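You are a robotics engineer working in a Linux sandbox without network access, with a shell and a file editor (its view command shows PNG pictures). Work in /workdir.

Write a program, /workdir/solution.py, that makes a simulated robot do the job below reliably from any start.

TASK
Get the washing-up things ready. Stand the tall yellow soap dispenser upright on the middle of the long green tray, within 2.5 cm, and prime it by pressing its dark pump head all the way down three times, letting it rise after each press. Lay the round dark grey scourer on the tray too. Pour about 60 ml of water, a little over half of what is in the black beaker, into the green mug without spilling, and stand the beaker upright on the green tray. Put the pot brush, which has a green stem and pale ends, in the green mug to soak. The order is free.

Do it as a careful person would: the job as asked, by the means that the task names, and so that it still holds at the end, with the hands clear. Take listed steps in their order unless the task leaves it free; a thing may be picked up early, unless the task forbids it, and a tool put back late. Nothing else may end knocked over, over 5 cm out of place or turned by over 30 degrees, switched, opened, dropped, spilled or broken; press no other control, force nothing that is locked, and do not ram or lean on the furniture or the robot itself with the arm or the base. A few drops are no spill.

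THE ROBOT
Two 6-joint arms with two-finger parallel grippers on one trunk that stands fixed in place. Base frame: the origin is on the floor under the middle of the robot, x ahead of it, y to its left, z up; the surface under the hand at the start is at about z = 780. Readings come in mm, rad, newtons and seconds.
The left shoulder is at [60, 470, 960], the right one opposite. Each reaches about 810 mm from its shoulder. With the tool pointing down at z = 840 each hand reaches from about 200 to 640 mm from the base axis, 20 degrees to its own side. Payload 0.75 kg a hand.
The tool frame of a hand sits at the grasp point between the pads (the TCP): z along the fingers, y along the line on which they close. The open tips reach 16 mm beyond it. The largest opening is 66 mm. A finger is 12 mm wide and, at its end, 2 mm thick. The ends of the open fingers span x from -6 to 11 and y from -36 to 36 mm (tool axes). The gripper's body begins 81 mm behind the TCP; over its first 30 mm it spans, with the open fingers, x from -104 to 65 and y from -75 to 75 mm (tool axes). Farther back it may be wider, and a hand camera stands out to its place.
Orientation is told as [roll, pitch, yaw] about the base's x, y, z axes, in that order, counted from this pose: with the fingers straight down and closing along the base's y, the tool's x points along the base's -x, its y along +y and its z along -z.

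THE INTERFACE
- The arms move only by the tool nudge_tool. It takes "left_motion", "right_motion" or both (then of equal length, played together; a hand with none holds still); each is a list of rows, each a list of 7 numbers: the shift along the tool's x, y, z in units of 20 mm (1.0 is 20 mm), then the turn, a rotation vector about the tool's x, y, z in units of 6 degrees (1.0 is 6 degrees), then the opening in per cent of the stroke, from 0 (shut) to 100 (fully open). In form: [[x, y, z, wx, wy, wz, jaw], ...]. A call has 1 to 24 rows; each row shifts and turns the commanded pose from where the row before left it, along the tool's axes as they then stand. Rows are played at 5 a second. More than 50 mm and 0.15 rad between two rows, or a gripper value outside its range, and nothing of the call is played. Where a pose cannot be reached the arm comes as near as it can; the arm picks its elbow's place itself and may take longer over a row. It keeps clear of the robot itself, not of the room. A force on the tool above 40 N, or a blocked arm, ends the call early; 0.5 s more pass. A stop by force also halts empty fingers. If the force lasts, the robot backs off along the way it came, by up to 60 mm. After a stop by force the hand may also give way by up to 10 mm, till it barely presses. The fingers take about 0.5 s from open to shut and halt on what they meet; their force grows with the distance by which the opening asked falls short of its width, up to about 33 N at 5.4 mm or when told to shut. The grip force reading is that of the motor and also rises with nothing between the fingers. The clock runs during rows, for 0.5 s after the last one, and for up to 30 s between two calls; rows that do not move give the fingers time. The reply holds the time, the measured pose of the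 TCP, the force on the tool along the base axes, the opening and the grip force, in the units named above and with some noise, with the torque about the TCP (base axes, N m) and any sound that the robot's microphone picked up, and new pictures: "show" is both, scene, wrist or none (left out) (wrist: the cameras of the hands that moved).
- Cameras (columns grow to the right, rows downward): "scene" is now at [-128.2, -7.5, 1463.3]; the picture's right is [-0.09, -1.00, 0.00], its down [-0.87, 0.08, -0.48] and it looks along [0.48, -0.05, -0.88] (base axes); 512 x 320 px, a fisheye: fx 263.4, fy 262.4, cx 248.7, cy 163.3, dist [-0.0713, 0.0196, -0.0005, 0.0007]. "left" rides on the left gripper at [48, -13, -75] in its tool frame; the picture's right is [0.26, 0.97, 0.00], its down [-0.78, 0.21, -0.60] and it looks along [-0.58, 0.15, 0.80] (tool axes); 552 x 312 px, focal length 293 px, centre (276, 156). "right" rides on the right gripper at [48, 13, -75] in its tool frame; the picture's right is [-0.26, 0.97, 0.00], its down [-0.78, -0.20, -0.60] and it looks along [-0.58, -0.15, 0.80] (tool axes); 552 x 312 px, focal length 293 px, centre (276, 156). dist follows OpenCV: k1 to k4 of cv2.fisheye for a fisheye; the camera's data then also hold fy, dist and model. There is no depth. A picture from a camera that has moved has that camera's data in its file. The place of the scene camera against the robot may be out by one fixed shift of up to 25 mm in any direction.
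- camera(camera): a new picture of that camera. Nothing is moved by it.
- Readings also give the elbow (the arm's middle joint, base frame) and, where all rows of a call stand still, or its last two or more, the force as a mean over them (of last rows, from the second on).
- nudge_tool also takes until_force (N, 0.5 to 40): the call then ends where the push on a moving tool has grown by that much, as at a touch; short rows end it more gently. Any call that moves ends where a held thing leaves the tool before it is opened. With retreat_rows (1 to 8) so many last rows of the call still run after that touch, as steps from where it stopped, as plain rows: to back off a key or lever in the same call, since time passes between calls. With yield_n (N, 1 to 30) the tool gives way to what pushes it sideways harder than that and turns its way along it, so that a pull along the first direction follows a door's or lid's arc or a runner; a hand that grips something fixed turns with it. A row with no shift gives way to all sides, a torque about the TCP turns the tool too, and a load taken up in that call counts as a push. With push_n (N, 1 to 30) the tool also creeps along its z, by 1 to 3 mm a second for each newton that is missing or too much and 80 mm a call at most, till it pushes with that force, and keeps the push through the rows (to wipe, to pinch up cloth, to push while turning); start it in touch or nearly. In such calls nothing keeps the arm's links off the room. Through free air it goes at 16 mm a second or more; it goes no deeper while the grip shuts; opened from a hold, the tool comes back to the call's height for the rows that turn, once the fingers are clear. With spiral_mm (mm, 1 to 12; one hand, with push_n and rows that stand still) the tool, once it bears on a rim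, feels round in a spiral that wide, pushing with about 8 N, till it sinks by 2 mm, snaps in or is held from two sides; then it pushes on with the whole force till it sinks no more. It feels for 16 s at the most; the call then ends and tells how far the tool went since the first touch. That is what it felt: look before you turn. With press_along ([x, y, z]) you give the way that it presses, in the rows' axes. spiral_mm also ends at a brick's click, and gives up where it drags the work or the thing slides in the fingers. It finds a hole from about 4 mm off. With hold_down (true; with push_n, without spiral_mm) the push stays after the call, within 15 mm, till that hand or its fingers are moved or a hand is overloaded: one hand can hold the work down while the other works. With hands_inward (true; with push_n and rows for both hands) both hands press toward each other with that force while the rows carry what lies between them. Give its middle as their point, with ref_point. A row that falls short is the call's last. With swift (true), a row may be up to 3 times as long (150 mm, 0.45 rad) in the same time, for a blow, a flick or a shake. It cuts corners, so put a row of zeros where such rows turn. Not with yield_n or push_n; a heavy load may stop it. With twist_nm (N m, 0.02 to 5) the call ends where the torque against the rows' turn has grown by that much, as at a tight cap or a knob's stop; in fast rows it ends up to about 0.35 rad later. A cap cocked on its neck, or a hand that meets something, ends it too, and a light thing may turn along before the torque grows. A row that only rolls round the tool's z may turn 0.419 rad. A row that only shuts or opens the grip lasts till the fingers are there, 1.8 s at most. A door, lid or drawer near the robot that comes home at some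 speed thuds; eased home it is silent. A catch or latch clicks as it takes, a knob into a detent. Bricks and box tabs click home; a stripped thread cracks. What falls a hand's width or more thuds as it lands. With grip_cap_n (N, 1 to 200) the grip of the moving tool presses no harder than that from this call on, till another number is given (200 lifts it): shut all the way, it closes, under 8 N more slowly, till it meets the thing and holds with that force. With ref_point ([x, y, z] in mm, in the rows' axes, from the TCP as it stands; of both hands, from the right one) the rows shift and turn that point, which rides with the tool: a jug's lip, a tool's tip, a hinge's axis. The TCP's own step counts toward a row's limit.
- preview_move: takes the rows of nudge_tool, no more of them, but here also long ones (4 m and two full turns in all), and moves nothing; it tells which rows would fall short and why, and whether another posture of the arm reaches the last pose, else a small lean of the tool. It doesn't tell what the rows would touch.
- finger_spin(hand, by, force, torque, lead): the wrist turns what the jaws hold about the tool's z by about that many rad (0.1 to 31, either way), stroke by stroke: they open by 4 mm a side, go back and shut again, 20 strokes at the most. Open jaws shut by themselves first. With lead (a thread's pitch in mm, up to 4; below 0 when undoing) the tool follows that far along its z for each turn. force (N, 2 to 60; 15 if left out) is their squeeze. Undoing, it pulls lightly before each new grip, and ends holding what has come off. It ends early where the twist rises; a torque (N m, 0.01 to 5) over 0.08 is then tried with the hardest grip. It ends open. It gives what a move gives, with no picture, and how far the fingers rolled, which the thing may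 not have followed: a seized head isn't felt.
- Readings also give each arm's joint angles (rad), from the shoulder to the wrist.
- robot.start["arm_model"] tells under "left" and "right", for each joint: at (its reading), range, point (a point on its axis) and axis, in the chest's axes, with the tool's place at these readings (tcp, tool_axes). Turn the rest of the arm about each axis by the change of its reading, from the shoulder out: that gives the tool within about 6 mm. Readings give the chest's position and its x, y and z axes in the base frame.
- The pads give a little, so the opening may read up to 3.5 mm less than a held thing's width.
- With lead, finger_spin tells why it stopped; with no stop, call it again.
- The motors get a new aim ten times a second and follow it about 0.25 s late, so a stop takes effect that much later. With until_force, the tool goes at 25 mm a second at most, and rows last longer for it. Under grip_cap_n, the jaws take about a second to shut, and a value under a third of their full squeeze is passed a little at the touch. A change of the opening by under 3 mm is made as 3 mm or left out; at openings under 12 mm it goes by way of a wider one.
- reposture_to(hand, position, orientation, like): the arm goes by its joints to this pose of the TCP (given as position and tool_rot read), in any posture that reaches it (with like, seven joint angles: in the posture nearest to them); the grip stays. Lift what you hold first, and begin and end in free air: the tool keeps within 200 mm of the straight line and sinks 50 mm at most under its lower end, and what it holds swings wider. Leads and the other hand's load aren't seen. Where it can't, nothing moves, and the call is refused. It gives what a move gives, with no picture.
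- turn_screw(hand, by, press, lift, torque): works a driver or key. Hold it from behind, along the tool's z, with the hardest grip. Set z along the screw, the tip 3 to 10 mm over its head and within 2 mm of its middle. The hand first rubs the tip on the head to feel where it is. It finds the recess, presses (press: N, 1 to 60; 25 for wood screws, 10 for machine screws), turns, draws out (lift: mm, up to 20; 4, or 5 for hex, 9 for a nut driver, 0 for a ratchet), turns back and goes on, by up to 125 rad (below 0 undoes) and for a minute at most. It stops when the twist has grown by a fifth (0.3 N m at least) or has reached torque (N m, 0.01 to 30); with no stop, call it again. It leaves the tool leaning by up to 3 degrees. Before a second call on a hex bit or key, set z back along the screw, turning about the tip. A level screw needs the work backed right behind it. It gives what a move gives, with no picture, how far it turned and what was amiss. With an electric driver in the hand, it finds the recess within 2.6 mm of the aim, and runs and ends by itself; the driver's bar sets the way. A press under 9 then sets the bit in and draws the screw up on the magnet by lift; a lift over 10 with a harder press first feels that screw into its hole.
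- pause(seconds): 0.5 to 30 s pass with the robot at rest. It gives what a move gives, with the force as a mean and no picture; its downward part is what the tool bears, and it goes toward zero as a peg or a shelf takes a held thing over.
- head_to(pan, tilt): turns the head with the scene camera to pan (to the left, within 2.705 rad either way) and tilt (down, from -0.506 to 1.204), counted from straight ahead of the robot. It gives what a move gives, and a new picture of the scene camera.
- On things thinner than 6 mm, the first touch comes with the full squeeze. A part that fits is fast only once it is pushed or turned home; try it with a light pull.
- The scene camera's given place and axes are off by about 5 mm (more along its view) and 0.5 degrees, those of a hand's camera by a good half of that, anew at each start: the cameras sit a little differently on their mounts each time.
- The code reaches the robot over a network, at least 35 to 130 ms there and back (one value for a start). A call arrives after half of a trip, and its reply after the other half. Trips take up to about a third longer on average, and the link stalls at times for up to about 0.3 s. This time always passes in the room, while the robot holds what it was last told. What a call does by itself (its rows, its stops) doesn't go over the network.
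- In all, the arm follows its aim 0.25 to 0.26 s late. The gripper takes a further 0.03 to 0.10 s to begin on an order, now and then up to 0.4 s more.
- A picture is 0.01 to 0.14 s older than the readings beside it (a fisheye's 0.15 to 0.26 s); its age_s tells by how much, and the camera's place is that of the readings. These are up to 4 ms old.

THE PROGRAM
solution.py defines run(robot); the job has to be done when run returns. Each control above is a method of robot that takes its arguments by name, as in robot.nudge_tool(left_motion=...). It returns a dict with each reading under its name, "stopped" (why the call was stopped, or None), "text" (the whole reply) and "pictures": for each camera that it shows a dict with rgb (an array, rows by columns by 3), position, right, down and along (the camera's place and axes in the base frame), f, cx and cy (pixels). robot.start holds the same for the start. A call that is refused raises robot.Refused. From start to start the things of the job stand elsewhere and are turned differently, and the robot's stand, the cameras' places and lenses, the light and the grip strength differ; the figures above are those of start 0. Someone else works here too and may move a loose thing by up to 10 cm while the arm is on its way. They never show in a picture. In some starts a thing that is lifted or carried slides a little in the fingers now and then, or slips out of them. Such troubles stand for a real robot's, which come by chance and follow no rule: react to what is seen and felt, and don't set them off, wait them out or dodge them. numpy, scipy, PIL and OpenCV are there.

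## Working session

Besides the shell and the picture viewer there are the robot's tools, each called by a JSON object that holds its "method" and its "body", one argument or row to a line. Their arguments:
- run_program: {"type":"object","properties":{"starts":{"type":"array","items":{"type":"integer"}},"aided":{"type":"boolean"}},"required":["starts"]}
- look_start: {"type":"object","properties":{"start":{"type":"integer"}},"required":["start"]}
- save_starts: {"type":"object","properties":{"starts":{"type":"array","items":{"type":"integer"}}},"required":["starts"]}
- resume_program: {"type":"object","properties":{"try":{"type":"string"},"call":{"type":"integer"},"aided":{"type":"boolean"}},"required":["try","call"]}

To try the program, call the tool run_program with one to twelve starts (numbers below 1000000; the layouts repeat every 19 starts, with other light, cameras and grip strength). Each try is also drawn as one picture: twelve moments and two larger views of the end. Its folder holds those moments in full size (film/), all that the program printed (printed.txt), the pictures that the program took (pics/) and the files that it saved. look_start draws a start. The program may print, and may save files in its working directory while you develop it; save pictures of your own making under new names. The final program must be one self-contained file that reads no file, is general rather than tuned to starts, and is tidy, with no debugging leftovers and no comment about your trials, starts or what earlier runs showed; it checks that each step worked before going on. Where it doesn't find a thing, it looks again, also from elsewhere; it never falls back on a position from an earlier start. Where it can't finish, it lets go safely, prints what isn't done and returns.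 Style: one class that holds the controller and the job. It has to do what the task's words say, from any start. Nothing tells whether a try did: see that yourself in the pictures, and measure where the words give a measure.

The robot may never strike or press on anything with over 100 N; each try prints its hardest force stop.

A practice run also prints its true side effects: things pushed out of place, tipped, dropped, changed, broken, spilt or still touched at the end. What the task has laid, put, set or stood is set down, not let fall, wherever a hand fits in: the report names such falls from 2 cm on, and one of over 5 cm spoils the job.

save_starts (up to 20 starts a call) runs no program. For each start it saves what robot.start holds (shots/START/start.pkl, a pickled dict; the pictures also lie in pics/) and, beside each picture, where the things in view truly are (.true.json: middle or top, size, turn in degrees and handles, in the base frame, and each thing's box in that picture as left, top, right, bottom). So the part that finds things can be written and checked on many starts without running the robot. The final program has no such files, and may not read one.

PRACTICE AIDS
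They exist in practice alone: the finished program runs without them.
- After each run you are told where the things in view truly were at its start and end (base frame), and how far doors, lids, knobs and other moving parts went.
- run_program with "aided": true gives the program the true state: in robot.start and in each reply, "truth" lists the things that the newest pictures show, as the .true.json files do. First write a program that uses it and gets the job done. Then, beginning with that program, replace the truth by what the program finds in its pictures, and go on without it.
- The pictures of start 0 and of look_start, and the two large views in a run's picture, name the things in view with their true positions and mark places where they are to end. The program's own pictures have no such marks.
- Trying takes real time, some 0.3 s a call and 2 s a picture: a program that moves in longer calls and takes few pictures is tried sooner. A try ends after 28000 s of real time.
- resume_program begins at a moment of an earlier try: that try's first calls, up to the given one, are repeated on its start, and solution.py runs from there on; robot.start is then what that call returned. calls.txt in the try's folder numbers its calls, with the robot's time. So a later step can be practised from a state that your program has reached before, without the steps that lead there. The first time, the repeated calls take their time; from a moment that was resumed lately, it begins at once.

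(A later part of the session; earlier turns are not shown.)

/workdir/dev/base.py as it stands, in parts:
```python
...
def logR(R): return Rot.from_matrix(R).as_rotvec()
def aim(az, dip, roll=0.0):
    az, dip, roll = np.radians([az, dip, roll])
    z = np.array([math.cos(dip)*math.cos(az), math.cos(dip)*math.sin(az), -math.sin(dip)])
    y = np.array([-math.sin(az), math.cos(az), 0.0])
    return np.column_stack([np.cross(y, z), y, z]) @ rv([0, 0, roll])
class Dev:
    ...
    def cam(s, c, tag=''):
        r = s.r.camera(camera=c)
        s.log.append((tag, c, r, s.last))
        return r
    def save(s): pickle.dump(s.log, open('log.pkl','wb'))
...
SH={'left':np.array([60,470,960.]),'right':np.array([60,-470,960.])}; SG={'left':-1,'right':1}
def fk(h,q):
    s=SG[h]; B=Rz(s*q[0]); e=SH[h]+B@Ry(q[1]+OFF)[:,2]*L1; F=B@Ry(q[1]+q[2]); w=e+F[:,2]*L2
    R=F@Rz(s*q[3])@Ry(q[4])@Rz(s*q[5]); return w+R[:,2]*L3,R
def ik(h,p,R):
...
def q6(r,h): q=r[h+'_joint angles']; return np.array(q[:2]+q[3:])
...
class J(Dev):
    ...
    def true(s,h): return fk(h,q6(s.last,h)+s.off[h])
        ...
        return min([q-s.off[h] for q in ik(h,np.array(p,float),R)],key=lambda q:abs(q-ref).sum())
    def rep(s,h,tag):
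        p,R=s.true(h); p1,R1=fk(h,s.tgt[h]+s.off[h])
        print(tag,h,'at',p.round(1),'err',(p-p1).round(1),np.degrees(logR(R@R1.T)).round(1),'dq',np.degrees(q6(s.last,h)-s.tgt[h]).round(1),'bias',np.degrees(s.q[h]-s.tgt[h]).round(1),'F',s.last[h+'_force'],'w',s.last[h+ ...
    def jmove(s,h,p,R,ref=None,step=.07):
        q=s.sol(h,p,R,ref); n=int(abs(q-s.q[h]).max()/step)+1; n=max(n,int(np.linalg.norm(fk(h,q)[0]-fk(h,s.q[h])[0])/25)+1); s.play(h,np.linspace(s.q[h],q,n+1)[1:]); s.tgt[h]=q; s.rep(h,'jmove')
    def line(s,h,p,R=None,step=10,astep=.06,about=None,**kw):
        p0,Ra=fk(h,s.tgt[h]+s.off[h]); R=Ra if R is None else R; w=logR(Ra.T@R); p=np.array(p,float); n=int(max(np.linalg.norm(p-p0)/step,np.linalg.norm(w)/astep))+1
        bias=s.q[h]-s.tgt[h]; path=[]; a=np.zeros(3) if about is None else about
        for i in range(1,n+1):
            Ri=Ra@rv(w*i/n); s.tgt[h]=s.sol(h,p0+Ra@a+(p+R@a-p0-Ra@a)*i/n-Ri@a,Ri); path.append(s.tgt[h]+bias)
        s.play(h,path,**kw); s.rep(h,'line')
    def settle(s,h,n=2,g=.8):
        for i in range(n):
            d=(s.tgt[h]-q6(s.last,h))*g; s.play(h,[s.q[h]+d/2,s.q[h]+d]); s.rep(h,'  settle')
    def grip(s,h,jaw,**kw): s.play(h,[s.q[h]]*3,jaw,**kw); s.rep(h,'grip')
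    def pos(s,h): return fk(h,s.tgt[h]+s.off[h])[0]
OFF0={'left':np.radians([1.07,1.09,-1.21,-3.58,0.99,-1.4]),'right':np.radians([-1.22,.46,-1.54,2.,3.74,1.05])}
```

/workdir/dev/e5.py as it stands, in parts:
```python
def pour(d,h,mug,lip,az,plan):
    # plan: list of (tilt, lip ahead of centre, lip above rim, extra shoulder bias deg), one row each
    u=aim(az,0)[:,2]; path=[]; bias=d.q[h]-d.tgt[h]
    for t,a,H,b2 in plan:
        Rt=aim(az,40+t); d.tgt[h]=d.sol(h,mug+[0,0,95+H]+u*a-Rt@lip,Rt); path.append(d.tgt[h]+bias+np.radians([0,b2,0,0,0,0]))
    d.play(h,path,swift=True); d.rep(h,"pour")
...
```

View /workdir/m0.png

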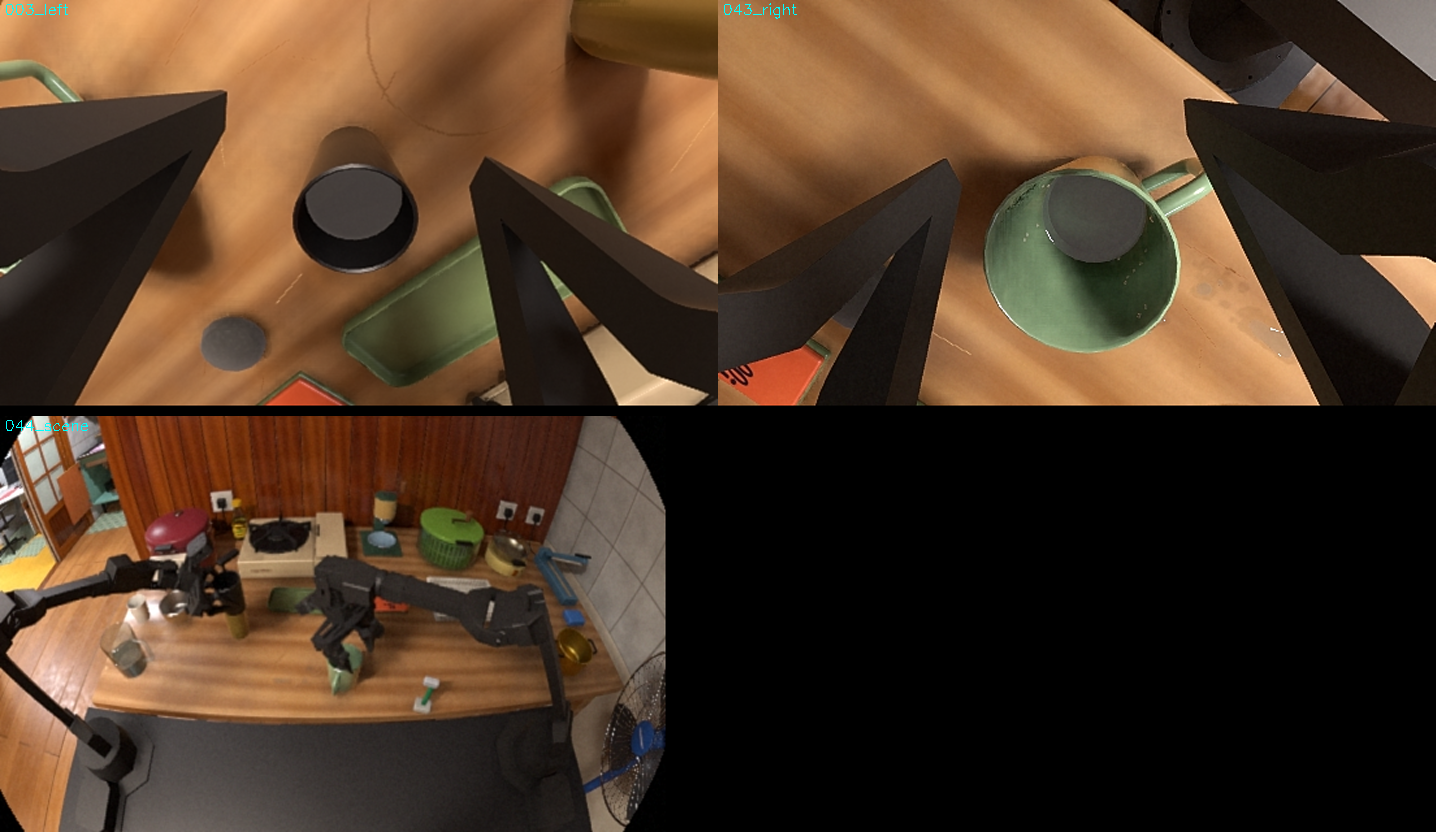

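```bash
cd /workdir
python3 - <<'E'
import json,math
for i in range(19):
    T={}
    for c in('scene','left','right'):
        for t in json.load(open(f'shots/{i}/pics/000_{c}.true.json'))['things']: T[t['name']]=t
    s=f'{i:2d} '
    for n,k in(('soap dispenser','D'),('sponge tray','T'),('beaker','B'),('tea mug','M'),('steel scourer','S'),('pot brush','P')):
        if n in T:
            x,y=T[n]['centre'][:2]; s+=f"{k}({x:3.0f},{y:4.0f},{T[n]['yaw']:4.0f}|{math.hypot(x-60,y-470):3.0f}/{math.hypot(x-60,y+470):3.0f}) "
        else: s+=k+'?'+' '*22
    print(s)
E
```

```text
 0 D(476, 229,  54|481/813) T(587,  39, -96|681/733) B(431,  49,-144|561/638) M(306, -39, 158|565/496) S(471,-138, 129|734/528) P(238,-229,-111|721/300) 
 1 D(534, 292, -13|506/897) T(613,  61,  80|688/767) B(483, 196, -26|504/789) M(390,  22, 136|556/592) S(538,-259, 155|872/522) P(412,-193,  36|751/448) 
 2 D(421, 154,  80|480/721) T(550,  -9,  86|685/673) B(410, 256, -70|410/806) M(319,  13,-152|525/548) S(463,-291,  89|861/441) P(394,-124, 177|681/481) 
 3 D(565, 284,  19|538/907) T(630,  60,  79|702/778) B(348, 230, -21|375/757) M(334,  21, 146|526/562) S(490,-185,-165|784/516) P(304,-181,-110|695/378) 
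 4 D(534, 330, -63|494/930) T(635,  58,  76|707/781) B(376, 106, -91|482/657) M(449, -15,-159|622/599) S(533,-248,-135|860/523) P(459,-135, 164|725/521) 
 5 D(403, 175,   6|452/731) T(554,  -5,  95|685/678) B(414,  62, -56|540/639) M(292,-113, -59|627/426) S(486,-334, -69|910/447) P(391,-152,-151|705/459) 
 6 D(538, 203, 102|548/825) T(604, -16,-122|729/709) B(305, 133, -55|417/651) M(415,  42, -74|556/623) S(515,-206,-158|815/526) P(403,-257, 153|804/404) 
 7 D(364, 129,   9|457/672) T(588,-122, -80|793/632) B(358, -63, -65|611/504) M(315,-167, 166|686/396) S(391,-460,-166|987/331) P(321,-351,-102|861/287) 
 8 D(418, 378, -47|370/920) T(628, 132, -86|661/828) B(385, 280, 114|376/817) M(381,  84, -94|502/640) S(487,-113, -65|723/557) P(426,-223, -56|784/442) 
 9 D(450, 287,-157|431/852) T(600,  66, 105|674/761) B(412, 132,  15|488/697) M(299,  84,  81|454/603) S(379,-231,-148|770/399) P(352, -43,  71|590/517) 
10 D(497,  68, -95|594/693) T(605, -39,  99|746/695) B(324, 103, -50|452/631) M(409, -58, -11|633/540) S(478,-216,  74|803/489) P(291,-201, 134|710/355) 
11 D(573, 164, -92|597/816) T(623, -52,  83|768/701) B(392,  73,-120|518/636) M(363,-190,-124|726/413) S(467,-350,  74|915/424) P(372,-386, 174|911/323) 
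12 D(434, 283, 130|418/841) T(639,  58, -82|711/784) B(448, 190, -97|478/766) M(399, -39,-136|612/548) S(508,-302,-176|893/478) P(325,-240, -60|758/351) 
13 D(518, 232,-137|516/838) T(581,  19,-104|689/715) B(395, 254,-168|399/798) M(390,  34, 103|547/602) S(355, -93, -85|636/479) P(387,-260, 106|800/389) 
14 D(445, 168, 162|489/745) T(594, -17, -69|723/700) B(377,  61, -41|517/618) M(406, -93, -71|661/512) S(477,-363, 121|932/431) P(295,-188,  66|699/367) 
15 D(528, 331,-101|488/928) T(608,  22, -75|708/736) B(400,  95,-150|506/659) M(422, -26, -95|614/573) S(528,-202,  24|819/539) P(363,-130, -74|672/455) 
16 D(488, 276, -60|470/860) T(534,  25,-118|650/685) B(370, 154, 103|443/697) M(344,   0,-107|549/549) S(465,-319,-103|887/432) P(386,-209, -37|753/418) 
17 D(543, 267,  36|524/881) T(601,  18, -74|705/729) B(326,  77, -94|475/608) M(338, -89, 168|624/472) S(479,-250,  84|833/473) P(396,-325, 108|863/366) 
18 D(428, 267, -37|420/824) T(597,  23, 107|699/729) B(316,  43, -27|498/573) M(432, -30, -91|623/576) S(479,-219,   1|806/488) P(552,-208,  66|838/557) 
```

```bash
cd /workdir; cat > dev/e6.py <<'E'
class L(J):
    def play(s,h,path,jaw=None,**kw):
        q0=s.q[h]; r0=q6(s.last,h); super().play(h,path,jaw,**kw)
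        s.data.append(dict(h=h,q0=q0,r0=r0,path=np.array(path),r=q6(s.last,h),F=s.last[h+'_force'],T=s.last[h+'_torque'],load=s.load,w=s.last[h+'_width'],p=s.last[h+'_position'],rot=s.last[h+'_tool_rot'],stopped=s.last['stopped']))
        if s.last['stopped']: s.q[h]=q6(s.last,h); s.tgt[h]=s.q[h]
def tr(d,*names):
    r=d.cam('scene'); print([(x['name'],x['centre'],x.get('tilt'),{k:v for k,v in x.items() if k not in('name','centre','size','yaw','tilt','foot_top_z')}) for x in r['truth'] if x['name'] in names])
def down(d,h,n,lim=5):
    for k in range(n):
        d.line(h,d.pos(h)-[0,0,4],step=2)
        if d.true(h)[0][2]-d.pos(h)[2]>lim: break
def run(robot):
    d = L(robot,OFF0); d.data=[]; d.load=0; h='left'
    try: job(d,robot)
    finally: pickle.dump(d.data,open('data.pkl','wb')); d.save()
def job(d,robot):
    h='left'
    robot.head_to(pan=0.0, tilt=0.85)
    D=np.array([476,229,780.]); T=np.array([587,39,787.])
    R=aim(-50,10); g=D+[0,0,203]
    d.jmove(h,g-R[:,2]*150+[0,0,30],R); d.cam(h,'pre')
    d.line(h,g-R[:,2]*70); d.settle(h,3); d.cam(h,'pre')
    d.line(h,g,step=8); d.settle(h,2); d.cam(h,'at')
    d.grip(h,0); d.cam(h,'held'); d.load=1
    d.line(h,g+[0,0,80],step=8); d.settle(h,2); tr(d,'soap dispenser'); d.cam(h,'held')
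    R=aim(-58,10); g=T+[0,0,203]
    d.line(h,g+[0,0,70],R); d.settle(h,2); d.line(h,g+[0,0,25]); d.settle(h,2); tr(d,'soap dispenser'); down(d,h,12,7); d.load=0
    d.grip(h,100); d.line(h,g-R[:,2]*90); tr(d,'soap dispenser'); d.grip(h,0)
    d.line(h,g-R[:,2]*90+[0,0,90])
    D=np.array([x for x in d.log[-1][2]['truth'] if x['name']=='soap dispenser'][0]['centre']); D[2]=787
    R=aim(-45,40); tip=np.array([6,0,16.]); g=D+[0,0,251]-R@tip
    d.line(h,g+[0,0,40],R); d.line(h,g+[0,0,15]); d.settle(h,2); d.cam(h,'pump'); d.load=2
    for k in range(11):
        d.line(h,d.pos(h)-[0,0,8],step=4); tr(d,'soap pump')
        if d.last['stopped']: break
    d.cam(h,'pump'); d.line(h,g+[0,0,60]); d.load=0; tr(d,'soap pump','soap dispenser')
    d.jmove(h,[300,470,1150],aim(0,90))
    h='right'
    S=np.array([471,-138,780.]); R=aim(39,70); g=S+[0,0,21]
    d.jmove(h,g-R[:,2]*120,R); d.settle(h,2); d.cam(h,'pre')
    d.line(h,g-R[:,2]*50); d.settle(h,2); d.cam(h,'pre')
    d.line(h,g,step=6); d.settle(h,1); d.grip(h,0); d.cam(h,'held')
    d.line(h,g+[0,0,80]); tr(d,'steel scourer')
    R=aim(60,50); g=T+[-8,-75,19]; 
    d.line(h,g+[0,0,70],R); d.line(h,g+[0,0,22]); d.settle(h,2); down(d,h,10); d.grip(h,100); d.line(h,g-R[:,2]*90); tr(d,'steel scourer')
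    B=np.array([238,-229,780.]); R=aim(69,70); g=B+[0,0,113]
    d.line(h,g+[0,0,120],R); d.settle(h,2); d.cam(h,'pre'); d.line(h,g-R[:,2]*50); d.settle(h,2); d.cam(h,'pre')
    d.line(h,g,step=6); d.settle(h,1); d.grip(h,0); d.cam(h,'held')
    d.line(h,g+[0,0,140]); tr(d,'pot brush'); M=np.array([306+13.9,-39-5.6,780.]); g=M+[0,0,113]
    d.line(h,g+[0,0,130]); d.settle(h,2); d.cam(h,'over'); d.line(h,g+[0,0,60]); d.settle(h,2); d.line(h,g+[0,0,25]); d.settle(h,1); down(d,h,10); tr(d,'pot brush')
    d.grip(h,70); d.line(h,g+[0,0,120]); d.cam(h,'after'); tr(d,'pot brush')
E
cat dev/base.py dev/e6.py > solution.py; python3 - <<'E'
import sys; sys.path.insert(0,'/workdir/dev')
from base import *
for h,p,R in [('left',[476,229,983]-aim(-50,10)[:,2]*150+[0,0,30],aim(-50,10)),('left',[476,229,983],aim(-50,10)),('left',[587,39,990],aim(-58,10)),('left',[587,39,1060],aim(-58,10)),('left',[587,39,1090],aim(-45,40)),('right',[471,-138,801],aim(39,70)),('right',[579,-36,806],aim(60,50)),('right',[579,-36,876],aim(60,50)),('right',[238,-229,893],aim(69,70)),('right',[320,-45,1023],aim(69,70))]:
    print([np.degrees(q).round() for q in ik(h,np.array(p,float),R)])
E
```

```text
[array([  -7.,  -18.,  147.,  104.,   58., -130.]), array([ -7., -18., 147., -76., -58.,  50.])]
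[array([  17.,   10.,  130.,  134.,   48., -152.]), array([ 17.,  10., 130., -46., -48.,  28.])]
[array([  32.,   38.,   79.,  120.,   30., -128.]), array([ 32.,  38.,  79., -60., -30.,  52.])]
[array([  32.,   32.,   74.,  102.,   26., -108.]), array([ 32.,  32.,  74., -78., -26.,  72.])]
[array([38., 39., 39.,  7., 53., -9.]), array([  38.,   39.,   39., -173.,  -53.,  171.])]
[array([39., 35., 92.,  0., 33., -0.])]
[array([ 35.,  56.,  57.,  30.,  33., -45.]), array([  35.,   56.,   57., -150.,  -33.,  135.])]
[array([ 35.,  50.,  55.,  25.,  40., -39.]), array([  35.,   50.,   55., -155.,  -40.,  141.])]
[array([ 49., -12., 140.,  12.,  34., -29.]), array([  49.,  -12.,  140., -168.,  -34.,  151.])]
[array([ 57.,  14.,  80.,   5.,  66., -13.])]
```

```bash
cd /workdir; sed -i 's/^    R=aim(-50,10); g=D+\[0,0,203\]/    d.jmove(h,[280,400,1180],aim(-15,80)); R=aim(-50,10); g=D+[0,0,203]/' dev/e6.py; sed -i 's/def rep(s,h,tag):/def rep(s,h,tag):/' dev/base.py; cat dev/base.py dev/e6.py > solution.py
```

```text
(no output)
```

{"method": "run_program", "body": {
  "starts": [0],
  "aided": true
}}

```text
start 0: the program ran to its end; ended at 174 s after 135 calls; force stops 0; side effects: soap pump head was pressed out of turn; picture: runs/012_start0/film.png
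truly, at the start (base frame, mm): soap dispenser middle [476.0, 229.0, 887.0], turned 54.0 degrees; sponge tray middle [587.0, 39.0, 788.0], turned -96.0 degrees; soap pump middle [490.0, 219.0, 1024.0], slid to -0.0 (shut 0.0, open 14.0); steel scourer middle [471.0, -138.0, 793.0], turned 129.0 degrees; beaker middle [431.0, 49.0, 823.0], turned -144.0 degrees; tea mug middle [306.0, -39.0, 828.0], turned 158.0 degrees; pot brush middle [238.0, -229.0, 839.0], turned -111.0 degrees; small pot middle [350.0, -750.0, 818.0], turned -90.0 degrees
truly, at the end (base frame, mm): soap dispenser middle [584.0, 30.0, 891.0], turned 45.0 degrees; sponge tray middle [583.0, 35.0, 788.0], turned -96.0 degrees; soap pump middle [597.0, 18.0, 1028.0], slid to -0.0 (shut 0.0, open 14.0); steel scourer middle [585.0, -30.0, 797.0], turned 149.0 degrees; beaker middle [431.0, 49.0, 823.0], turned -144.0 degrees; tea mug middle [306.0, -39.0, 828.0], turned 158.0 degrees; pot brush middle [321.0, -41.0, 843.0], turned -111.0 degrees; water jug middle [350.0, 510.0, 845.0], turned -90.0 degrees; chilli pouch middle [580.0, -190.0, 790.0], turned 0.0 degrees; table stove knob middle [686.0, -35.0, 822.0], turned to 0.0 degrees (shut 0.0, open 150.0); cartridge lock lever middle [683.0, 11.0, 806.0], slid to 27.7 (shut 0.0, open 28.0); steel rice bowl middle [545.0, 435.0, 808.0], turned -90.0 degrees; rice measure middle [540.0, 570.0, 815.0], turned -90.0 degrees
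truly, parts that move: soap pump slides from 0 (shut) to 14 (open) mm: -0 at the start, -0 to 14 on the way, -0 at the end; rice cooker lid turns from 0 (shut) to 100 (open) degrees: -0 at the start, -0 to -0 on the way, -0 at the end; table stove knob turns from 0 (shut) to 150 (open) degrees: 0 at the start, 0 to 0 on the way, 0 at the end; cartridge cover turns from 0 (shut) to 115 (open) degrees: -0 at the start, -0 to -0 on the way, -0 at the end; sesame mill crank turns from 0 (shut) to 360 (open) degrees: -0 at the start, -0 to -0 on the way, -0 at the end; cartridge lock lever slides from 0 (shut) to 28 (open) mm: 27.7 at the start, 27.7 to 27.7 on the way, 27.7 at the end
0. ] F [-0.3, -1.5, 2.3] w 14.9 33.1 t 156.6
  settle right at [319.  -44.1 952.2] err [-0.9  0.5 -0.8] [0.  0.1 0.2] dq [ 0.1  0.1  0.1  0.2 -0.1 -0.2] bias [ 0.  -0.5  1.   1.  -0.3 -0.3] F [-2.6, -1.1, 3.1] w 14.9 32.5 t 157.6
line right at [318.5 -45.5 919.1] err [-1.4 -0.9  1.1] [-0.2  0.3 -0.1] dq [ 0.1 -0.2 -0.1  0.   0.6  0.3] bias [ 0.  -0.5  1.   1.  -0.3 -0.3] F [2.0, 3.2, 6.4] w 14.9 32.9 t 159.0
  settle right at [318.1 -44.4 916.1] err [-1.8  0.2 -1.9] [0.  0.2 0.4] dq [ 0.1  0.1  0.3  0.4 -0.2 -0.6] bias [-0.  -0.4  1.   0.9 -0.8 -0.5] F [2.2, 3.9, 5.8] w 14.9 33.0 t 160.0
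line right at [319.4 -44.6 914.1] err [-0.5  0.   0.1] [ 0.1 -0.1 -0. ] dq [ 0.1 -0.1  0.2 -0.  -0.2  0.1] bias [-0.  -0.4  1.   0.9 -0.8 -0.5] F [2.1, 2.2, 6.1] w 14.9 33.4 t 161.2
line right at [319.3 -45.1 909.9] err [-0.6 -0.5 -0.1] [ 0.  -0.  -0.1] dq [ 0.1 -0.1  0.3 -0.1 -0.2  0.1] bias [-0.  -0.4  1.   0.9 -0.8 -0.5] F [2.9, 2.7, 7.3] w 14.9 32.7 t 162.3
line right at [319.9 -44.5 907.1] err [-0.   0.1  1.1] [ 0.1 -0.1 -0.2] dq [ 0.1 -0.2  0.1 -0.1 -0.1  0.3] bias [-0.  -0.4  1.   0.9 -0.8 -0.5] F [2.5, 2.8, 6.6] w 14.9 33.0 t 163.6
line right at [320.3 -44.2 902. ] err [0.4 0.4 0. ] [ 0.1 -0.2 -0.1] dq [ 0.1  0.  -0.  -0.2 -0.2  0.3] bias [-0.  -0.4  1.   0.9 -0.8 -0.5] F [1.5, 3.2, 6.1] w 14.9 33.0 t 164.7
line right at [320.2 -44.  897.6] err [ 0.3  0.6 -0.4] [ 0.  -0.1 -0. ] dq [ 0.1  0.1 -0.  -0.2 -0.2  0.1] bias [-0.  -0.4  1.   0.9 -0.8 -0.5] F [1.5, 2.6, 6.4] w 14.9 32.9 t 165.9
line right at [320.4 -44.  895.1] err [0.5 0.6 1.1] [ 0.1 -0.2 -0.1] dq [ 0.1 -0.1 -0.1 -0.2 -0.1  0.2] bias [-0.  -0.4  1.   0.9 -0.8 -0.5] F [2.3, 4.0, 8.9] w 14.9 33.4 t 167.2
line right at [320.9 -43.3 894.6] err [1.  1.3 4.6] [ 0.5 -0.5 -0.2] dq [ 0.1 -0.4 -0.1 -0.2 -0.1  0.3] bias [-0.  -0.4  1.   0.9 -0.8 -0.5] F [3.4, 4.4, 11.2] w 14.6 32.9 t 168.3
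line right at [320.8 -41.5 894.5] err [0.9 3.1 8.5] [ 1.  -0.7 -0.2] dq [ 0.2 -0.8 -0.3 -0.2 -0.2  0.4] bias [-0.  -0.4  1.   0.9 -0.8 -0.5] F [3.0, 4.1, 15.0] w 14.6 33.3 t 169.5
[('pot brush', [323.0, -41.0, 843.0], 2, {})]
grip right at [319.1 -43.1 886.2] err [-0.8  1.5  0.2] [ 0.2 -0.  -0.1] dq [ 0.2  0.  -0.   0.  -0.2  0.3] bias [-0.  -0.4  1.   0.9 -0.8 -0.5] F [1.2, 2.2, 5.2] w 45.6 0.0 t 171.0
line right at [318.4 -45.1 988.1] err [ -1.5  -0.5 -24.9] [-2.   1.6  0.5] dq [-0.1  2.1  1.2  0.5 -0.7 -0.8] bias [-0.  -0.4  1.   0.9 -0.8 -0.5] F [0.5, -1.1, -9.8] w 45.6 0.0 t 174.2
[('pot brush', [321.0, -41.0, 843.0], 0, {})]
```

```bash
cd /workdir; sed -n '1,92p' runs/012_start0/printed.txt | sed -E 's/ +/ /g; s/\[ /[/g; s/bias \[[^]]*\]//; s/ t [0-9.]+$//' | cut -c1-170
```

```text
jmove left at [281.7 401.2 1179.2] err [1.7 1.2 -0.8] [-0.6 0.7 0. ] dq [-1.2 0.5 -0.3 1. 0.3 -0.8]  F [8.4, -4.0, 12.0] w 66.0 0.0
jmove left at [379.5 341.8 1045.9] err [-1.5 -0.3 6.9] [-0.7 -0.9 -0.6] dq [-0.4 -0.6 -0.3 -0.3 1.3 0.4]  F [0.7, 0.6, 7.5] w 66.0 0.0
line left at [428.7 283.1 996.7] err [-3. 1.3 1.5] [-0.6 0. -0.1] dq [-0.4 -0.5 0.6 -0.2 0.7 0.4]  F [-12.3, 4.3, 0.9] w 66.0 0.0
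 settle left at [430.3 281.4 995.8] err [-1.4 -0.5 0.7] [-0.6 0. -0.1] dq [-0. 0. 0.2 0.2 0.6 0.1]  F [-12.7, 3.1, 2.3] w 66.0 0.2
 settle left at [431.9 279.9 994.7] err [0.2 -1.9 -0.4] [0.3 -0.1 -0.1] dq [0.4 0.1 -0.2 0.2 -0.3 -0.3]  F [-10.2, 1.2, -0.3] w 66.0 0.0
 settle left at [432.8 281.6 994.4] err [1.1 -0.2 -0.8] [0.1 0.2 0.2] dq [0.2 0.1 -0.2 0.2 -0.4 0.1]  F [-8.1, -0.8, 0.4] w 66.0 0.1
line left at [475.8 231.9 982.9] err [-0.2 2.9 -0.1] [-0. 0.1 0.4] dq [-0.3 -0.3 0.4 0.2 -0. -0.1]  F [-12.7, 6.4, 1.9] w 66.0 0.1
 settle left at [477.5 230. 982.4] err [1.5 1. -0.6] [0.4 0.3 0.1] dq [-0.2 -0. -0.3 -0.6 -0.6 0.6]  F [-12.3, 4.6, 4.8] w 66.0 0.0
 settle left at [477.5 228.7 981.8] err [1.5 -0.3 -1.2] [0.2 0.4 0.3] dq [0.1 0.1 -0.3 0.1 -0.6 0.3]  F [-9.0, 4.4, 3.2] w 66.0 0.1
grip left at [476.9 227.9 982.9] err [0.9 -1.1 -0.1] [0.1 0.1 -0. ] dq [0.1 0.1 -0.3 -0. -0.2 0.2]  F [-4.9, 2.5, 2.7] w 22.3 32.5
line left at [479.3 228.2 1039.2] err [3.3 -0.8 -23.8] [0.9 2.8 -0. ] dq [-0. 2.7 0.2 -0.1 0. 0.1]  F [0.9, 0.7, -16.1] w 22.3 32.9
 settle left at [475.9 229.1 1059. ] err [-0.1 0.1 -4. ] [0.3 0.5 -0.1] dq [-0. 0.3 0.1 -0.5 -0.1 0.3]  F [1.5, -1.1, -15.5] w 22.3 33.0
 settle left at [476.5 230.4 1061. ] err [0.5 1.4 -2. ] [0.3 0.1 -0. ] dq [-0.3 0.2 0. -0.4 0.1 0.1]  F [1.5, -0.8, -12.2] w 22.3 32.8
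[('soap dispenser', [476.0, 229.0, 965.0], 2, {})]
line left at [584.3 42. 1081.2] err [-2.7 3. 21.2] [-0.9 -1.9 0.2] dq [-0.1 -1.9 0.4 1. -0.1 -1.3]  F [-17.8, 13.9, -3.6] w 22.3 32.8
 settle left at [588. 38.5 1061.5] err [1. -0.5 1.5] [-0.2 -0.2 -0.1] dq [-0.1 0.2 -0.4 -0. 0.2 0.1]  F [-15.4, 11.1, -3.8] w 22.3 32.9
 settle left at [587.6 37.7 1062. ] err [0.6 -1.3 2. ] [-0.3 -0.3 -0.1] dq [0.1 0.2 -0.4 0.4 0. -0.3]  F [1.1, 0.7, -0.1] w 22.3 33.3
line left at [588.8 38.5 1024.5] err [1.8 -0.5 9.5] [-0.1 -0.8 0.3] dq [0.1 -0.4 -0.8 -0.8 -0.6 0.6]  F [3.0, -2.4, 3.5] w 22.3 33.1
 settle left at [588.4 38.2 1017.4] err [1.4 -0.8 2.4] [0. -0.3 0.2] dq [0.1 0.1 -0.5 -0.3 -0.4 0.2]  F [4.5, -2.6, 2.7] w 22.3 32.8
 settle left at [585.7 37.5 1013.5] err [-1.3 -1.5 -1.5] [-0.1 0.2 -0.4] dq [0.1 0.2 -0. -0.1 0.4 0.2]  F [3.7, -3.6, 1.7] w 22.3 32.4
[('soap dispenser', [587.0, 36.0, 920.0], 2, {})]
line left at [586.2 37.7 1011.8] err [-0.8 -1.3 0.8] [-0.2 0.1 -0.3] dq [0.1 0. -0.1 -0.2 0.2 0.4]  F [3.4, -1.8, 2.3] w 22.3 32.9
line left at [585. 37.1 1006.9] err [-2. -1.9 -0.1] [-0.2 0.2 -0.3] dq [0.2 -0. 0.1 -0. 0.2 0.3]  F [1.7, 0.2, 2.2] w 22.3 33.2
line left at [585.3 36.7 1003.8] err [-1.7 -2.3 0.8] [-0.3 0.2 -0.3] dq [0.2 0. -0.1 -0.1 0.2 0.5]  F [4.2, -2.3, 2.2] w 22.3 33.2
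line left at [584.3 37. 999.2] err [-2.7 -2. 0.2] [-0.3 0.2 -0.5] dq [0.2 -0.1 0.2 -0. 0.4 0.3]  F [4.4, -3.7, 2.0] w 22.3 33.5
line left at [584.1 37.1 993.8] err [-2.9 -1.9 -1.2] [-0.2 0.4 -0.4] dq [0.2 -0. 0.3 -0.1 0.4 0.3]  F [2.7, -1.2, 2.0] w 22.3 33.6
line left at [584.1 37. 991.3] err [-2.9 -2. 0.3] [-0.3 0.3 -0.5] dq [0.2 -0.1 0.2 -0.1 0.4 0.5]  F [4.5, -2.6, 2.4] w 22.3 33.3
line left at [583.8 37.9 987.9] err [-3.2 -1.1 0.9] [-0.2 0.2 -0.3] dq [0.2 -0.4 0.5 0.3 0.3 -0.1]  F [4.8, -1.4, 2.5] w 22.3 33.4
line left at [584.1 38. 986.5] err [-2.9 -1. 3.5] [-0.2 -0. -0.2] dq [0.2 -0.6 0.4 0. 0.1 0.1]  F [-0.1, 0.4, 4.0] w 22.3 33.4
line left at [584.5 37.7 986. ] err [-2.5 -1.3 7. ] [-0.6 -0.3 -0.2] dq [0.2 -0.7 0.3 0.3 0.2 0. ]  F [-5.3, 4.0, 5.7] w 22.3 33.0
grip left at [584.1 36.6 985. ] err [-2.9 -2.4 6. ] [-0.9 -0. -0.2] dq [0.3 -0.5 0.3 0.9 0.4 -0.1]  F [-4.6, 2.3, 4.0] w 66.0 0.1
line left at [541.2 109.2 992.6] err [1.2 -4.9 -13. ] [-0.1 1.7 -0.2] dq [0.4 1.8 -0.7 0.2 0.1 0.7]  F [16.7, -9.5, -5.5] w 66.0 0.0
[('soap dispenser', [588.0, 34.0, 891.0], 0, {})]
grip left at [540.1 109.3 992.8] err [0.1 -4.9 -12.9] [-0.2 1.3 -0.3] dq [0.4 1.8 -0.4 0.6 0.5 0.1]  F [16.1, -9.0, -5.0] w 0.0 24.6
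line left at [537.2 111.5 1074.9] err [-2.8 -2.7 -20.7] [0.2 2.2 -0.7] dq [0.1 1.3 1.3 1.1 0.9 -0.7]  F [-1.6, 1.4, -10.4] w 0.0 24.3
line left at [576.5 39.1 1092.5] err [-5.6 -0.9 -0.3] [-0.3 0.9 -1. ] dq [-0. -0.8 1.3 1.6 0.1 -1. ]  F [-23.5, 18.7, -11.4] w 0.0 24.8
line left at [579.3 37.1 1056.9] err [-2.8 -2.8 -11. ] [0.3 1.6 -0.9] dq [-0. 0.8 0.1 1.6 0.7 -1.1]  F [18.4, -13.6, 7.6] w 0.0 24.0
 settle left at [582.8 39.6 1055.7] err [0.8 -0.3 -12.1] [0.7 0.9 0. ] dq [-0. 0.8 0.4 0. -0.1 -0. ]  F [18.2, -13.6, 3.2] w 0.0 24.4
 settle left at [582.1 40.3 1060.8] err [0. 0.3 -7.1] [0.5 0.6 -0. ] dq [-0. 0.4 0.3 -0. 0.1 -0. ]  F [15.5, -10.7, 1.0] w 0.0 24.1
line left at [582.5 39.8 1054.8] err [0.4 -0.2 -5.1] [0.2 0.5 0.1] dq [-0. 0.4 0. 0. 0.1 0.2]  F [27.3, -20.1, 7.6] w 0.0 23.9
[('soap pump', [601.0, 22.0, 1028.0], None, {'handles': [[588.0, 34.0, 1035.0]], 'moves': 'slides', 'axis': [0.0, 0.0, -1.0], 'now': -0.0, 'shut_open': [0.0, 14.0]})]
line left at [581.6 38.3 1050.8] err [-0.5 -1.7 -1.1] [-0.1 0.2 -0.1] dq [0.1 0.2 -0.2 0.2 0.1 -0. ]  F [25.7, -19.2, 8.3] w 0.0 24.6
[('soap pump', [601.0, 22.0, 1028.0], None, {'handles': [[588.0, 34.0, 1035.0]], 'moves': 'slides', 'axis': [0.0, 0.0, -1.0], 'now': -0.0, 'shut_open': [0.0, 14.0]})]
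line left at [581.3 37.6 1048.5] err [-0.8 -2.3 4.6] [-0.6 -0.3 -0.3] dq [0.1 -0.1 -0.4 0.5 -0.1 -0.4]  F [23.9, -17.9, 8.8] w 0.0 24.8
[('soap pump', [601.0, 22.0, 1026.0], None, {'handles': [[588.0, 34.0, 1034.0]], 'moves': 'slides', 'axis': [0.0, 0.0, -1.0], 'now': 1.7, 'shut_open': [0.0, 14.0]})]
line left at [582.1 39. 1045.6] err [0. -0.9 9.7] [-0.7 -0.6 0.2] dq [0.1 -0.4 -0.6 -0.2 0.1 0.5]  F [22.0, -15.8, 9.7] w 0.0 24.1
[('soap pump', [601.0, 22.0, 1024.0], None, {'handles': [[588.0, 34.0, 1031.0]], 'moves': 'slides', 'axis': [0.0, 0.0, -1.0], 'now': 4.4, 'shut_open': [0.0, 14.0]})]
line left at [581.8 39.1 1042.5] err [-0.3 -0.8 14.7] [-1.1 -1.2 0.1] dq [0.1 -0.9 -0.3 -0.1 -0.4 0.2]  F [19.4, -14.1, 10.7] w 0.0 24.5
[('soap pump', [601.0, 22.0, 1021.0], None, {'handles': [[588.0, 34.0, 1028.0]], 'moves': 'slides', 'axis': [0.0, 0.0, -1.0], 'now': 7.4, 'shut_open': [0.0, 14.0]})]
line left at [581.3 38.8 1040.8] err [-0.7 -1.2 20.9] [-1.5 -1.6 -0. ] dq [0.1 -1.4 -0.4 0.2 -0.4 0. ]  F [19.8, -14.4, 12.8] w 0.0 23.9
[('soap pump', [601.0, 22.0, 1018.0], None, {'handles': [[588.0, 34.0, 1025.0]], 'moves': 'slides', 'axis': [0.0, 0.0, -1.0], 'now': 10.1, 'shut_open': [0.0, 14.0]})]
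line left at [581.9 37.9 1037.5] err [-0.2 -2. 25.6] [-1.9 -2. -0.1] dq [0.1 -1.6 -0.8 0.4 -0.4 -0.2]  F [18.3, -13.9, 13.4] w 0.0 23.6
[('soap pump', [601.0, 22.0, 1015.0], None, {'handles': [[588.0, 34.0, 1023.0]], 'moves': 'slides', 'axis': [0.0, 0.0, -1.0], 'now': 12.7, 'shut_open': [0.0, 14.0]})]
line left at [582. 37.5 1035.1] err [-0.1 -2.5 31.2] [-2.2 -2.6 -0.3] dq [0.1 -1.9 -0.8 0.6 -0.6 -0.5]  F [17.6, -14.2, 14.9] w 0.0 24.0
[('soap pump', [601.0, 22.0, 1014.0], None, {'handles': [[588.0, 34.0, 1021.0]], 'moves': 'slides', 'axis': [0.0, 0.0, -1.0], 'now': 14.0, 'shut_open': [0.0, 14.0]})]
line left at [582. 37.2 1035.5] err [-0. -2.7 39.6] [-2.7 -3.1 -0.3] dq [0.1 -2.5 -1.1 0.7 -0.4 -0.6]  F [15.0, -10.9, 15.8] w 0.0 24.3
[('soap pump', [601.0, 22.0, 1014.0], None, {'handles': [[588.0, 34.0, 1021.0]], 'moves': 'slides', 'axis': [0.0, 0.0, -1.0], 'now': 14.0, 'shut_open': [0.0, 14.0]})]
line left at [582.2 35.9 1034.4] err [0.1 -4.1 46.5] [-3.1 -3.5 -0.3] dq [0.2 -2.7 -1.7 0.4 -0.2 -0.2]  F [13.6, -10.1, 18.8] w 0.0 24.0
[('soap pump', [601.0, 22.0, 1014.0], None, {'handles': [[588.0, 34.0, 1021.0]], 'moves': 'slides', 'axis': [0.0, 0.0, -1.0], 'now': 14.0, 'shut_open': [0.0, 14.0]})]
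line left at [583. 34.6 1034.9] err [1. -5.3 55. ] [-3.8 -4.4 -0.4] dq [0.2 -3.2 -2. 0.8 -0.6 -0.7]  F [14.5, -11.6, 21.0] w 0.0 23.9
[('soap pump', [601.0, 22.0, 1014.0], None, {'handles': [[588.0, 34.0, 1021.0]], 'moves': 'slides', 'axis': [0.0, 0.0, -1.0], 'now': 14.0, 'shut_open': [0.0, 14.0]})]
line left at [576.6 42.4 1129.5] err [-5.5 2.5 16.6] [-0.9 -1.1 -0.2] dq [0.1 -2.3 1.6 0.2 -0.7 -0.1]  F [-25.3, 18.5, -15.4] w 0.0 24.1
[('soap dispenser', [588.0, 34.0, 891.0], 0, {}), ('soap pump', [601.0, 22.0, 1028.0], None, {'handles': [[588.0, 34.0, 1035.0]], 'moves': 'slides', 'axis': [0.0, 0.0, -1
jmove left at [304.3 473.1 1144.4] err [4.3 3.1 -5.6] [-1.5 0.4 -0.3] dq [-1.9 0.8 0.5 1.5 -0.8 -1.8]  F [12.6, -0.1, 8.8] w 0.0 24.2
jmove right at [440.9 -165.8 918. ] err [1.8 -2. 4.2] [-0.6 -0.3 -0.2] dq [-0. -0.2 -0.6 -1. 1. 0.6]  F [0.3, -0.7, 5.4] w 66.0 0.1
 settle right at [441.1 -163. 914.7] err [2. 0.8 0.9] [0.1 -0.5 0.2] dq [-0. 0.1 -0.2 -0.2 -0.4 -0.2]  F [2.4, 2.5, 8.1] w 66.0 0.1
 settle right at [440.6 -163.4 914. ] err [1.5 0.4 0.3] [0.1 -0.4 0.2] dq [-0. 0.1 -0.1 -0.2 -0.4 -0.2]  F [3.5, 0.7, 4.8] w 66.0 0.0
line right at [453.4 -152. 841.8] err [-4.3 -3.2 -6.1] [-0.5 0.8 0. ] dq [-0. 0.1 0.9 0.2 -0.1 -0.2]  F [-12.2, -10.2, 2.5] w 66.0 0.0
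 settle right at [458.3 -149.8 847. ] err [0.6 -1. -1. ] [-0.1 0.1 -0. ] dq [-0.1 0.1 -0.1 0.1 0.1 -0.2]  F [-12.2, -10.9, 0.0] w 66.0 0.0
 settle right at [458.2 -148.5 847.6] err [0.5 0.2 -0.4] [-0. 0.1 -0. ] dq [-0. 0.1 -0.2 0.1 0.1 -0. ]  F [-2.1, -2.5, 1.3] w 66.0 0.0
line right at [470.1 -138.4 802.3] err [-0.9 -0.4 1.3] [-0.2 0.2 -0.2] dq [0.1 -0.2 0. -0.2 0.4 0.5]  F [-12.0, -11.5, 4.6] w 66.0 0.1
 settle right at [470.9 -137.7 801.2] err [-0.1 0.3 0.2] [-0. 0. -0.2] dq [0.1 0. -0.1 -0.2 0.1 0.5]  F [-12.4, -10.7, 4.9] w 66.0 0.1
grip right at [471.1 -136.1 801.1] err [0.1 1.9 0.1] [0.3 -0.2 0.3] dq [0.1 0.1 -0.1 0.3 -0.3 -0.4]  F [-8.1, -5.1, 5.1] w 53.0 33.2
line right at [467.8 -138.9 858.1] err [-3.2 -0.9 -22.9] [-1.2 1.6 0.4] dq [0.1 2.4 0.3 0.2 -0.7 -0.5]  F [-1.2, -2.7, -10.1] w 53.0 32.5
[('steel scourer', [469.0, -139.0, 850.0], 2, {})]
line right at [578.8 -32.9 873.9] err [-0.2 3.1 -2.1] [-0.3 -0.5 0. ] dq [0.4 0.4 -0.4 -0.9 -0.5 0.6]  F [-23.7, -15.2, 0.6] w 53.0 33.3
line right at [582.3 -31.9 829.8] err [3.3 4.1 1.8] [0.1 -0.9 0.3] dq [0.2 0.8 -1.6 -0.5 0. 0.2]  F [5.7, 3.8, 5.4] w 53.0 32.9
 settle right at [576.4 -35.3 818.1] err [-2.6 0.7 -9.9] [-0.4 0.6 0. ] dq [0.2 0.9 -0. -0. -0.2 0.1]  F [11.6, 8.3, 1.2] w 53.0 33.0
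 settle right at [578.4 -37.6 819.4] err [-0.6 -1.6 -8.6] [-0.3 0.7 -0.2] dq [-0.1 0.8 -0. 0.1 -0.1 0.1]  F [8.3, 6.6, -2.6] w 53.0 33.0
line right at [578.4 -37.3 819.2] err [-0.6 -1.3 -4.8] [-0.1 0.6 -0.3] dq [-0.1 0.4 0. 0.1 0.1 0.2]  F [13.1, 9.0, -0.7] w 53.0 33.4
line right at [579.2 -37. 819.8] err [0.2 -1. -0.2] [-0. 0.3 -0.2] dq [-0.1 -0. -0. -0.1 0.2 0.3]  F [7.0, 5.0, 0.4] w 53.0 32.5
line right at [580.3 -37.3 820.4] err [1.3 -1.3 4.4] [0.1 -0. -0.1] dq [-0.2 -0.4 -0. 0. 0.4 0.1]  F [1.7, 1.6, 3.8] w 53.0 32.7
line right at [580.9 -37. 819.6] err [1.9 -1. 7.6] [0.3 -0.2 -0.1] dq [-0.2 -0.7 -0. -0. 0.4 0.1]  F [0.9, -0.5, 4.3] w 53.0 33.3
grip right at [582.1 -37.6 819.1] err [3.1 -1.6 7.1] [0.2 -0.5 -0.3] dq [-0.2 -0.6 -0. -0.4 0. 0.4]  F [3.1, 1.4, 5.2] w 66.0 0.0
line right at [548. -87.5 858.6] err [-2.1 -1.4 -16.4] [-0.6 1.1 -0.3] dq [0.1 1.4 0.4 0.2 -0.6 -0. ]  F [17.9, 12.1, -6.2] w 66.0 0.1
[('steel scourer', [585.0, -30.0, 797.0], 0, {})]
line right at [237.2 -229.2 1009.1] err [-0.8 -0.2 -3.9] [0.3 -0.1 0. ] dq [-0. -0.1 0.9 0.3 -1.1 -0.3]  F [8.4, 9.6, 2.4] w 66.0 0.1
 settle right at [235.2 -230.1 1009.1] err [-2.8 -1.1 -3.9] [0. 0.3 0.2] dq [0.1 -0.2 0.9 0.3 -0.5 -0.3]  F [5.8, 4.8, -3.5] w 66.0 0.1
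 settle right at [235.5 -230.3 1012.1] err [-2.5 -1.3 -0.9] [-0.1 0.2 0.2] dq [0.1 -0.4 0.4 0.2 0.1 -0.2]  F [-3.1, -2.5, -9.7] w 66.0 0.0
line right at [232.1 -243.2 949.7] err [0.2 1.8 9.7] [0.9 -0.7 0. ] dq [0.2 -1.3 -0.7 -0.1 0.9 0.4]  F [-0.2, 1.0, 9.3] w 66.0 0.1
 settle right at [232.2 -244.6 942.4] err [0.3 0.4 2.4] [0.3 -0.2 0.2] dq [-0.1 -0.3 -0.2 0.2 0.2 -0.3]  F [0.3, 1.6, 7.2] w 66.0 0.1
 settle right at [233.5 -245.2 939.6] err [1.6 -0.3 -0.4] [0.2 -0.1 -0.2] dq [-0.3 0.1 0.1 0.2 -0.3 -0.2]  F [0.1, 1.3, 8.1] w 66.0 0.0
```

View /workdir/runs/012_start0/film.png

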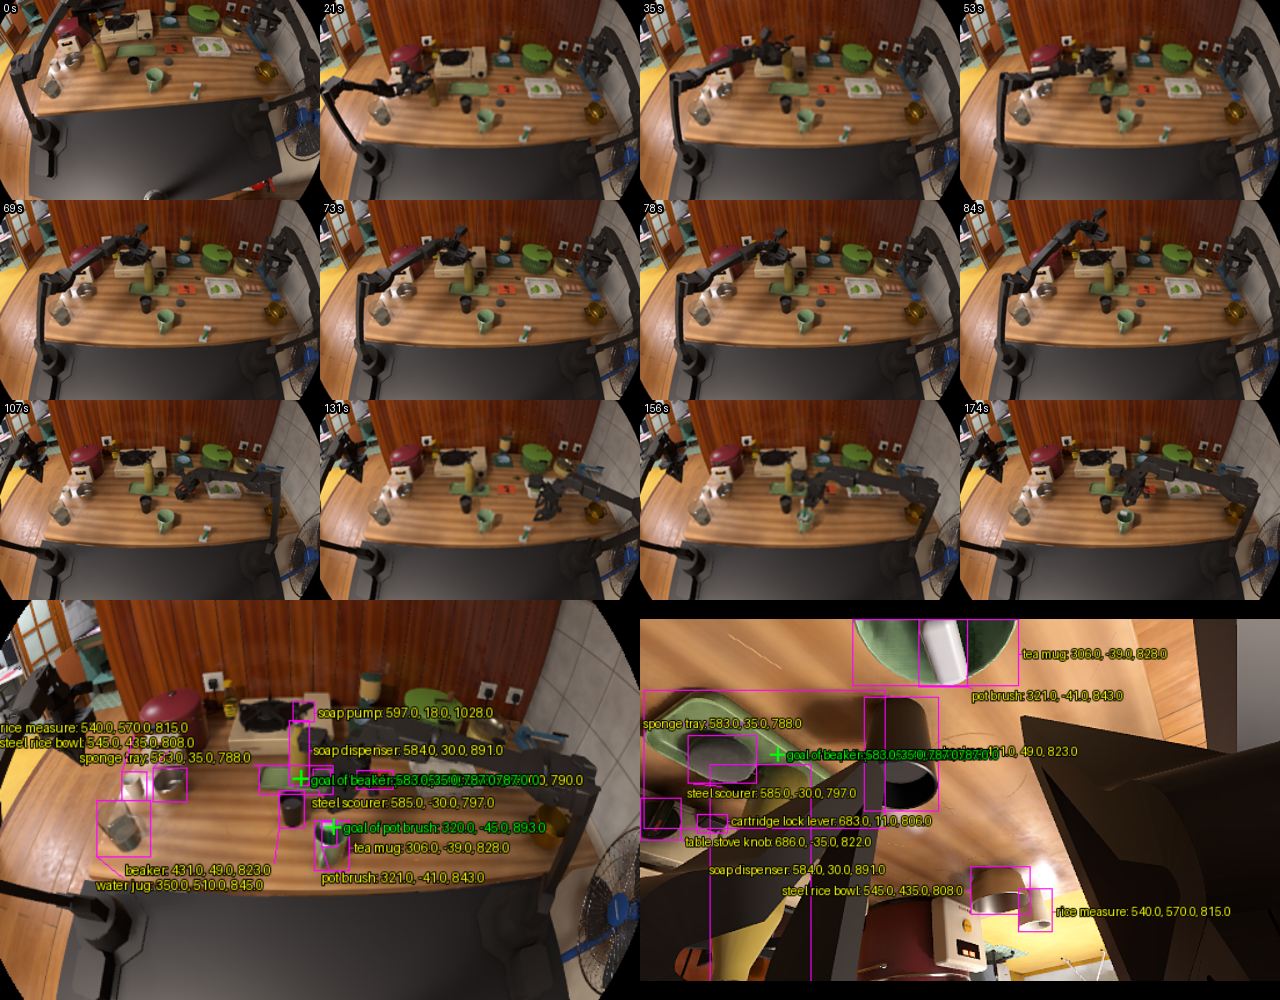

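```bash
cd /workdir
cat > dev/a6.py <<'E'
import sys,pickle; sys.path.insert(0,'/workdir/dev')
from base import *
D=pickle.load(open('/workdir/runs/012_start0/data.pkl','rb'))
def jac(h,q):
    p,R=fk(h,q); J=np.zeros((6,6))
    for j in range(6):
        d=q.copy(); d[j]+=1e-5; p1,R1=fk(h,d); J[:,j]=np.r_[(p1-p)/1000,logR(R1@R.T)]/1e-5
    return J
for h in SH:
    E=[d for d in D if d['h']==h]
    print(h,'fk err',np.abs([fk(h,d['r'])[0]-d['p'] for d in E]).max(0))
    tau=np.array([jac(h,d['r']).T@np.r_[d['F'],d['T']] for d in E]); e=np.array([d['r']-d['path'][-1] for d in E])
    for j in range(6):
        A=np.column_stack([e[:,j],np.ones(len(e))]); c,*_=np.linalg.lstsq(A,tau[:,j],rcond=None); print(j,'K %.1f c %.2f resid %.3f'%(*c,np.std(A@c-tau[:,j])))
import matplotlib; matplotlib.use('Agg'); import matplotlib.pyplot as plt
f,ax=plt.subplots(4,3,figsize=(15,11))
for i,h in enumerate(SH):
    E=[d for d in D if d['h']==h and d['load']<2]
    for j in range(6):
        a=ax[2*i+j//3,j%3]
        x=np.degrees([d['r'][j]-d['r0'][j] for d in E]); y=np.degrees([d['r'][j]-d['path'][-1][j] for d in E])
        a.scatter(np.arcsinh(x/.3),y,c=[np.hypot(*(fk(h,d['r'])[0]-SH[h])[:2]) for d in E],marker='o',s=[60 if d['load'] else 15 for d in E],cmap='jet',vmin=300,vmax=700); a.set_title(f'{h} q{j+1}'); a.grid()
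plt.tight_layout(); plt.savefig('/workdir/m0.png',dpi=80)
E
python3 dev/a6.py
```

```text
left fk err [0.56 0.79 1.15]
0 K -0.8 c -0.19 resid 0.731
1 K 159.5 c -2.04 resid 3.004
2 K 340.6 c -2.05 resid 2.639
3 K 7.6 c -0.12 resid 0.506
4 K 75.2 c -1.18 resid 2.436
5 K -0.0 c -0.05 resid 0.074
right fk err [0.58 0.68 1.05]
0 K 56.1 c -0.17 resid 0.537
1 K 100.2 c -2.24 resid 2.044
2 K 238.6 c 1.61 resid 2.356
3 K -2.3 c -0.03 resid 0.116
4 K 15.8 c -0.25 resid 1.580
5 K -1.1 c -0.01 resid 0.046Traceback (most recent call last):
  File "/workdir/dev/a6.py", line 15, in <module>
    import matplotlib; matplotlib.use('Agg'); import matplotlib.pyplot as plt
    ^^^^^^^^^^^^^^^^^
ModuleNotFoundError: No module named 'matplotlib'
```

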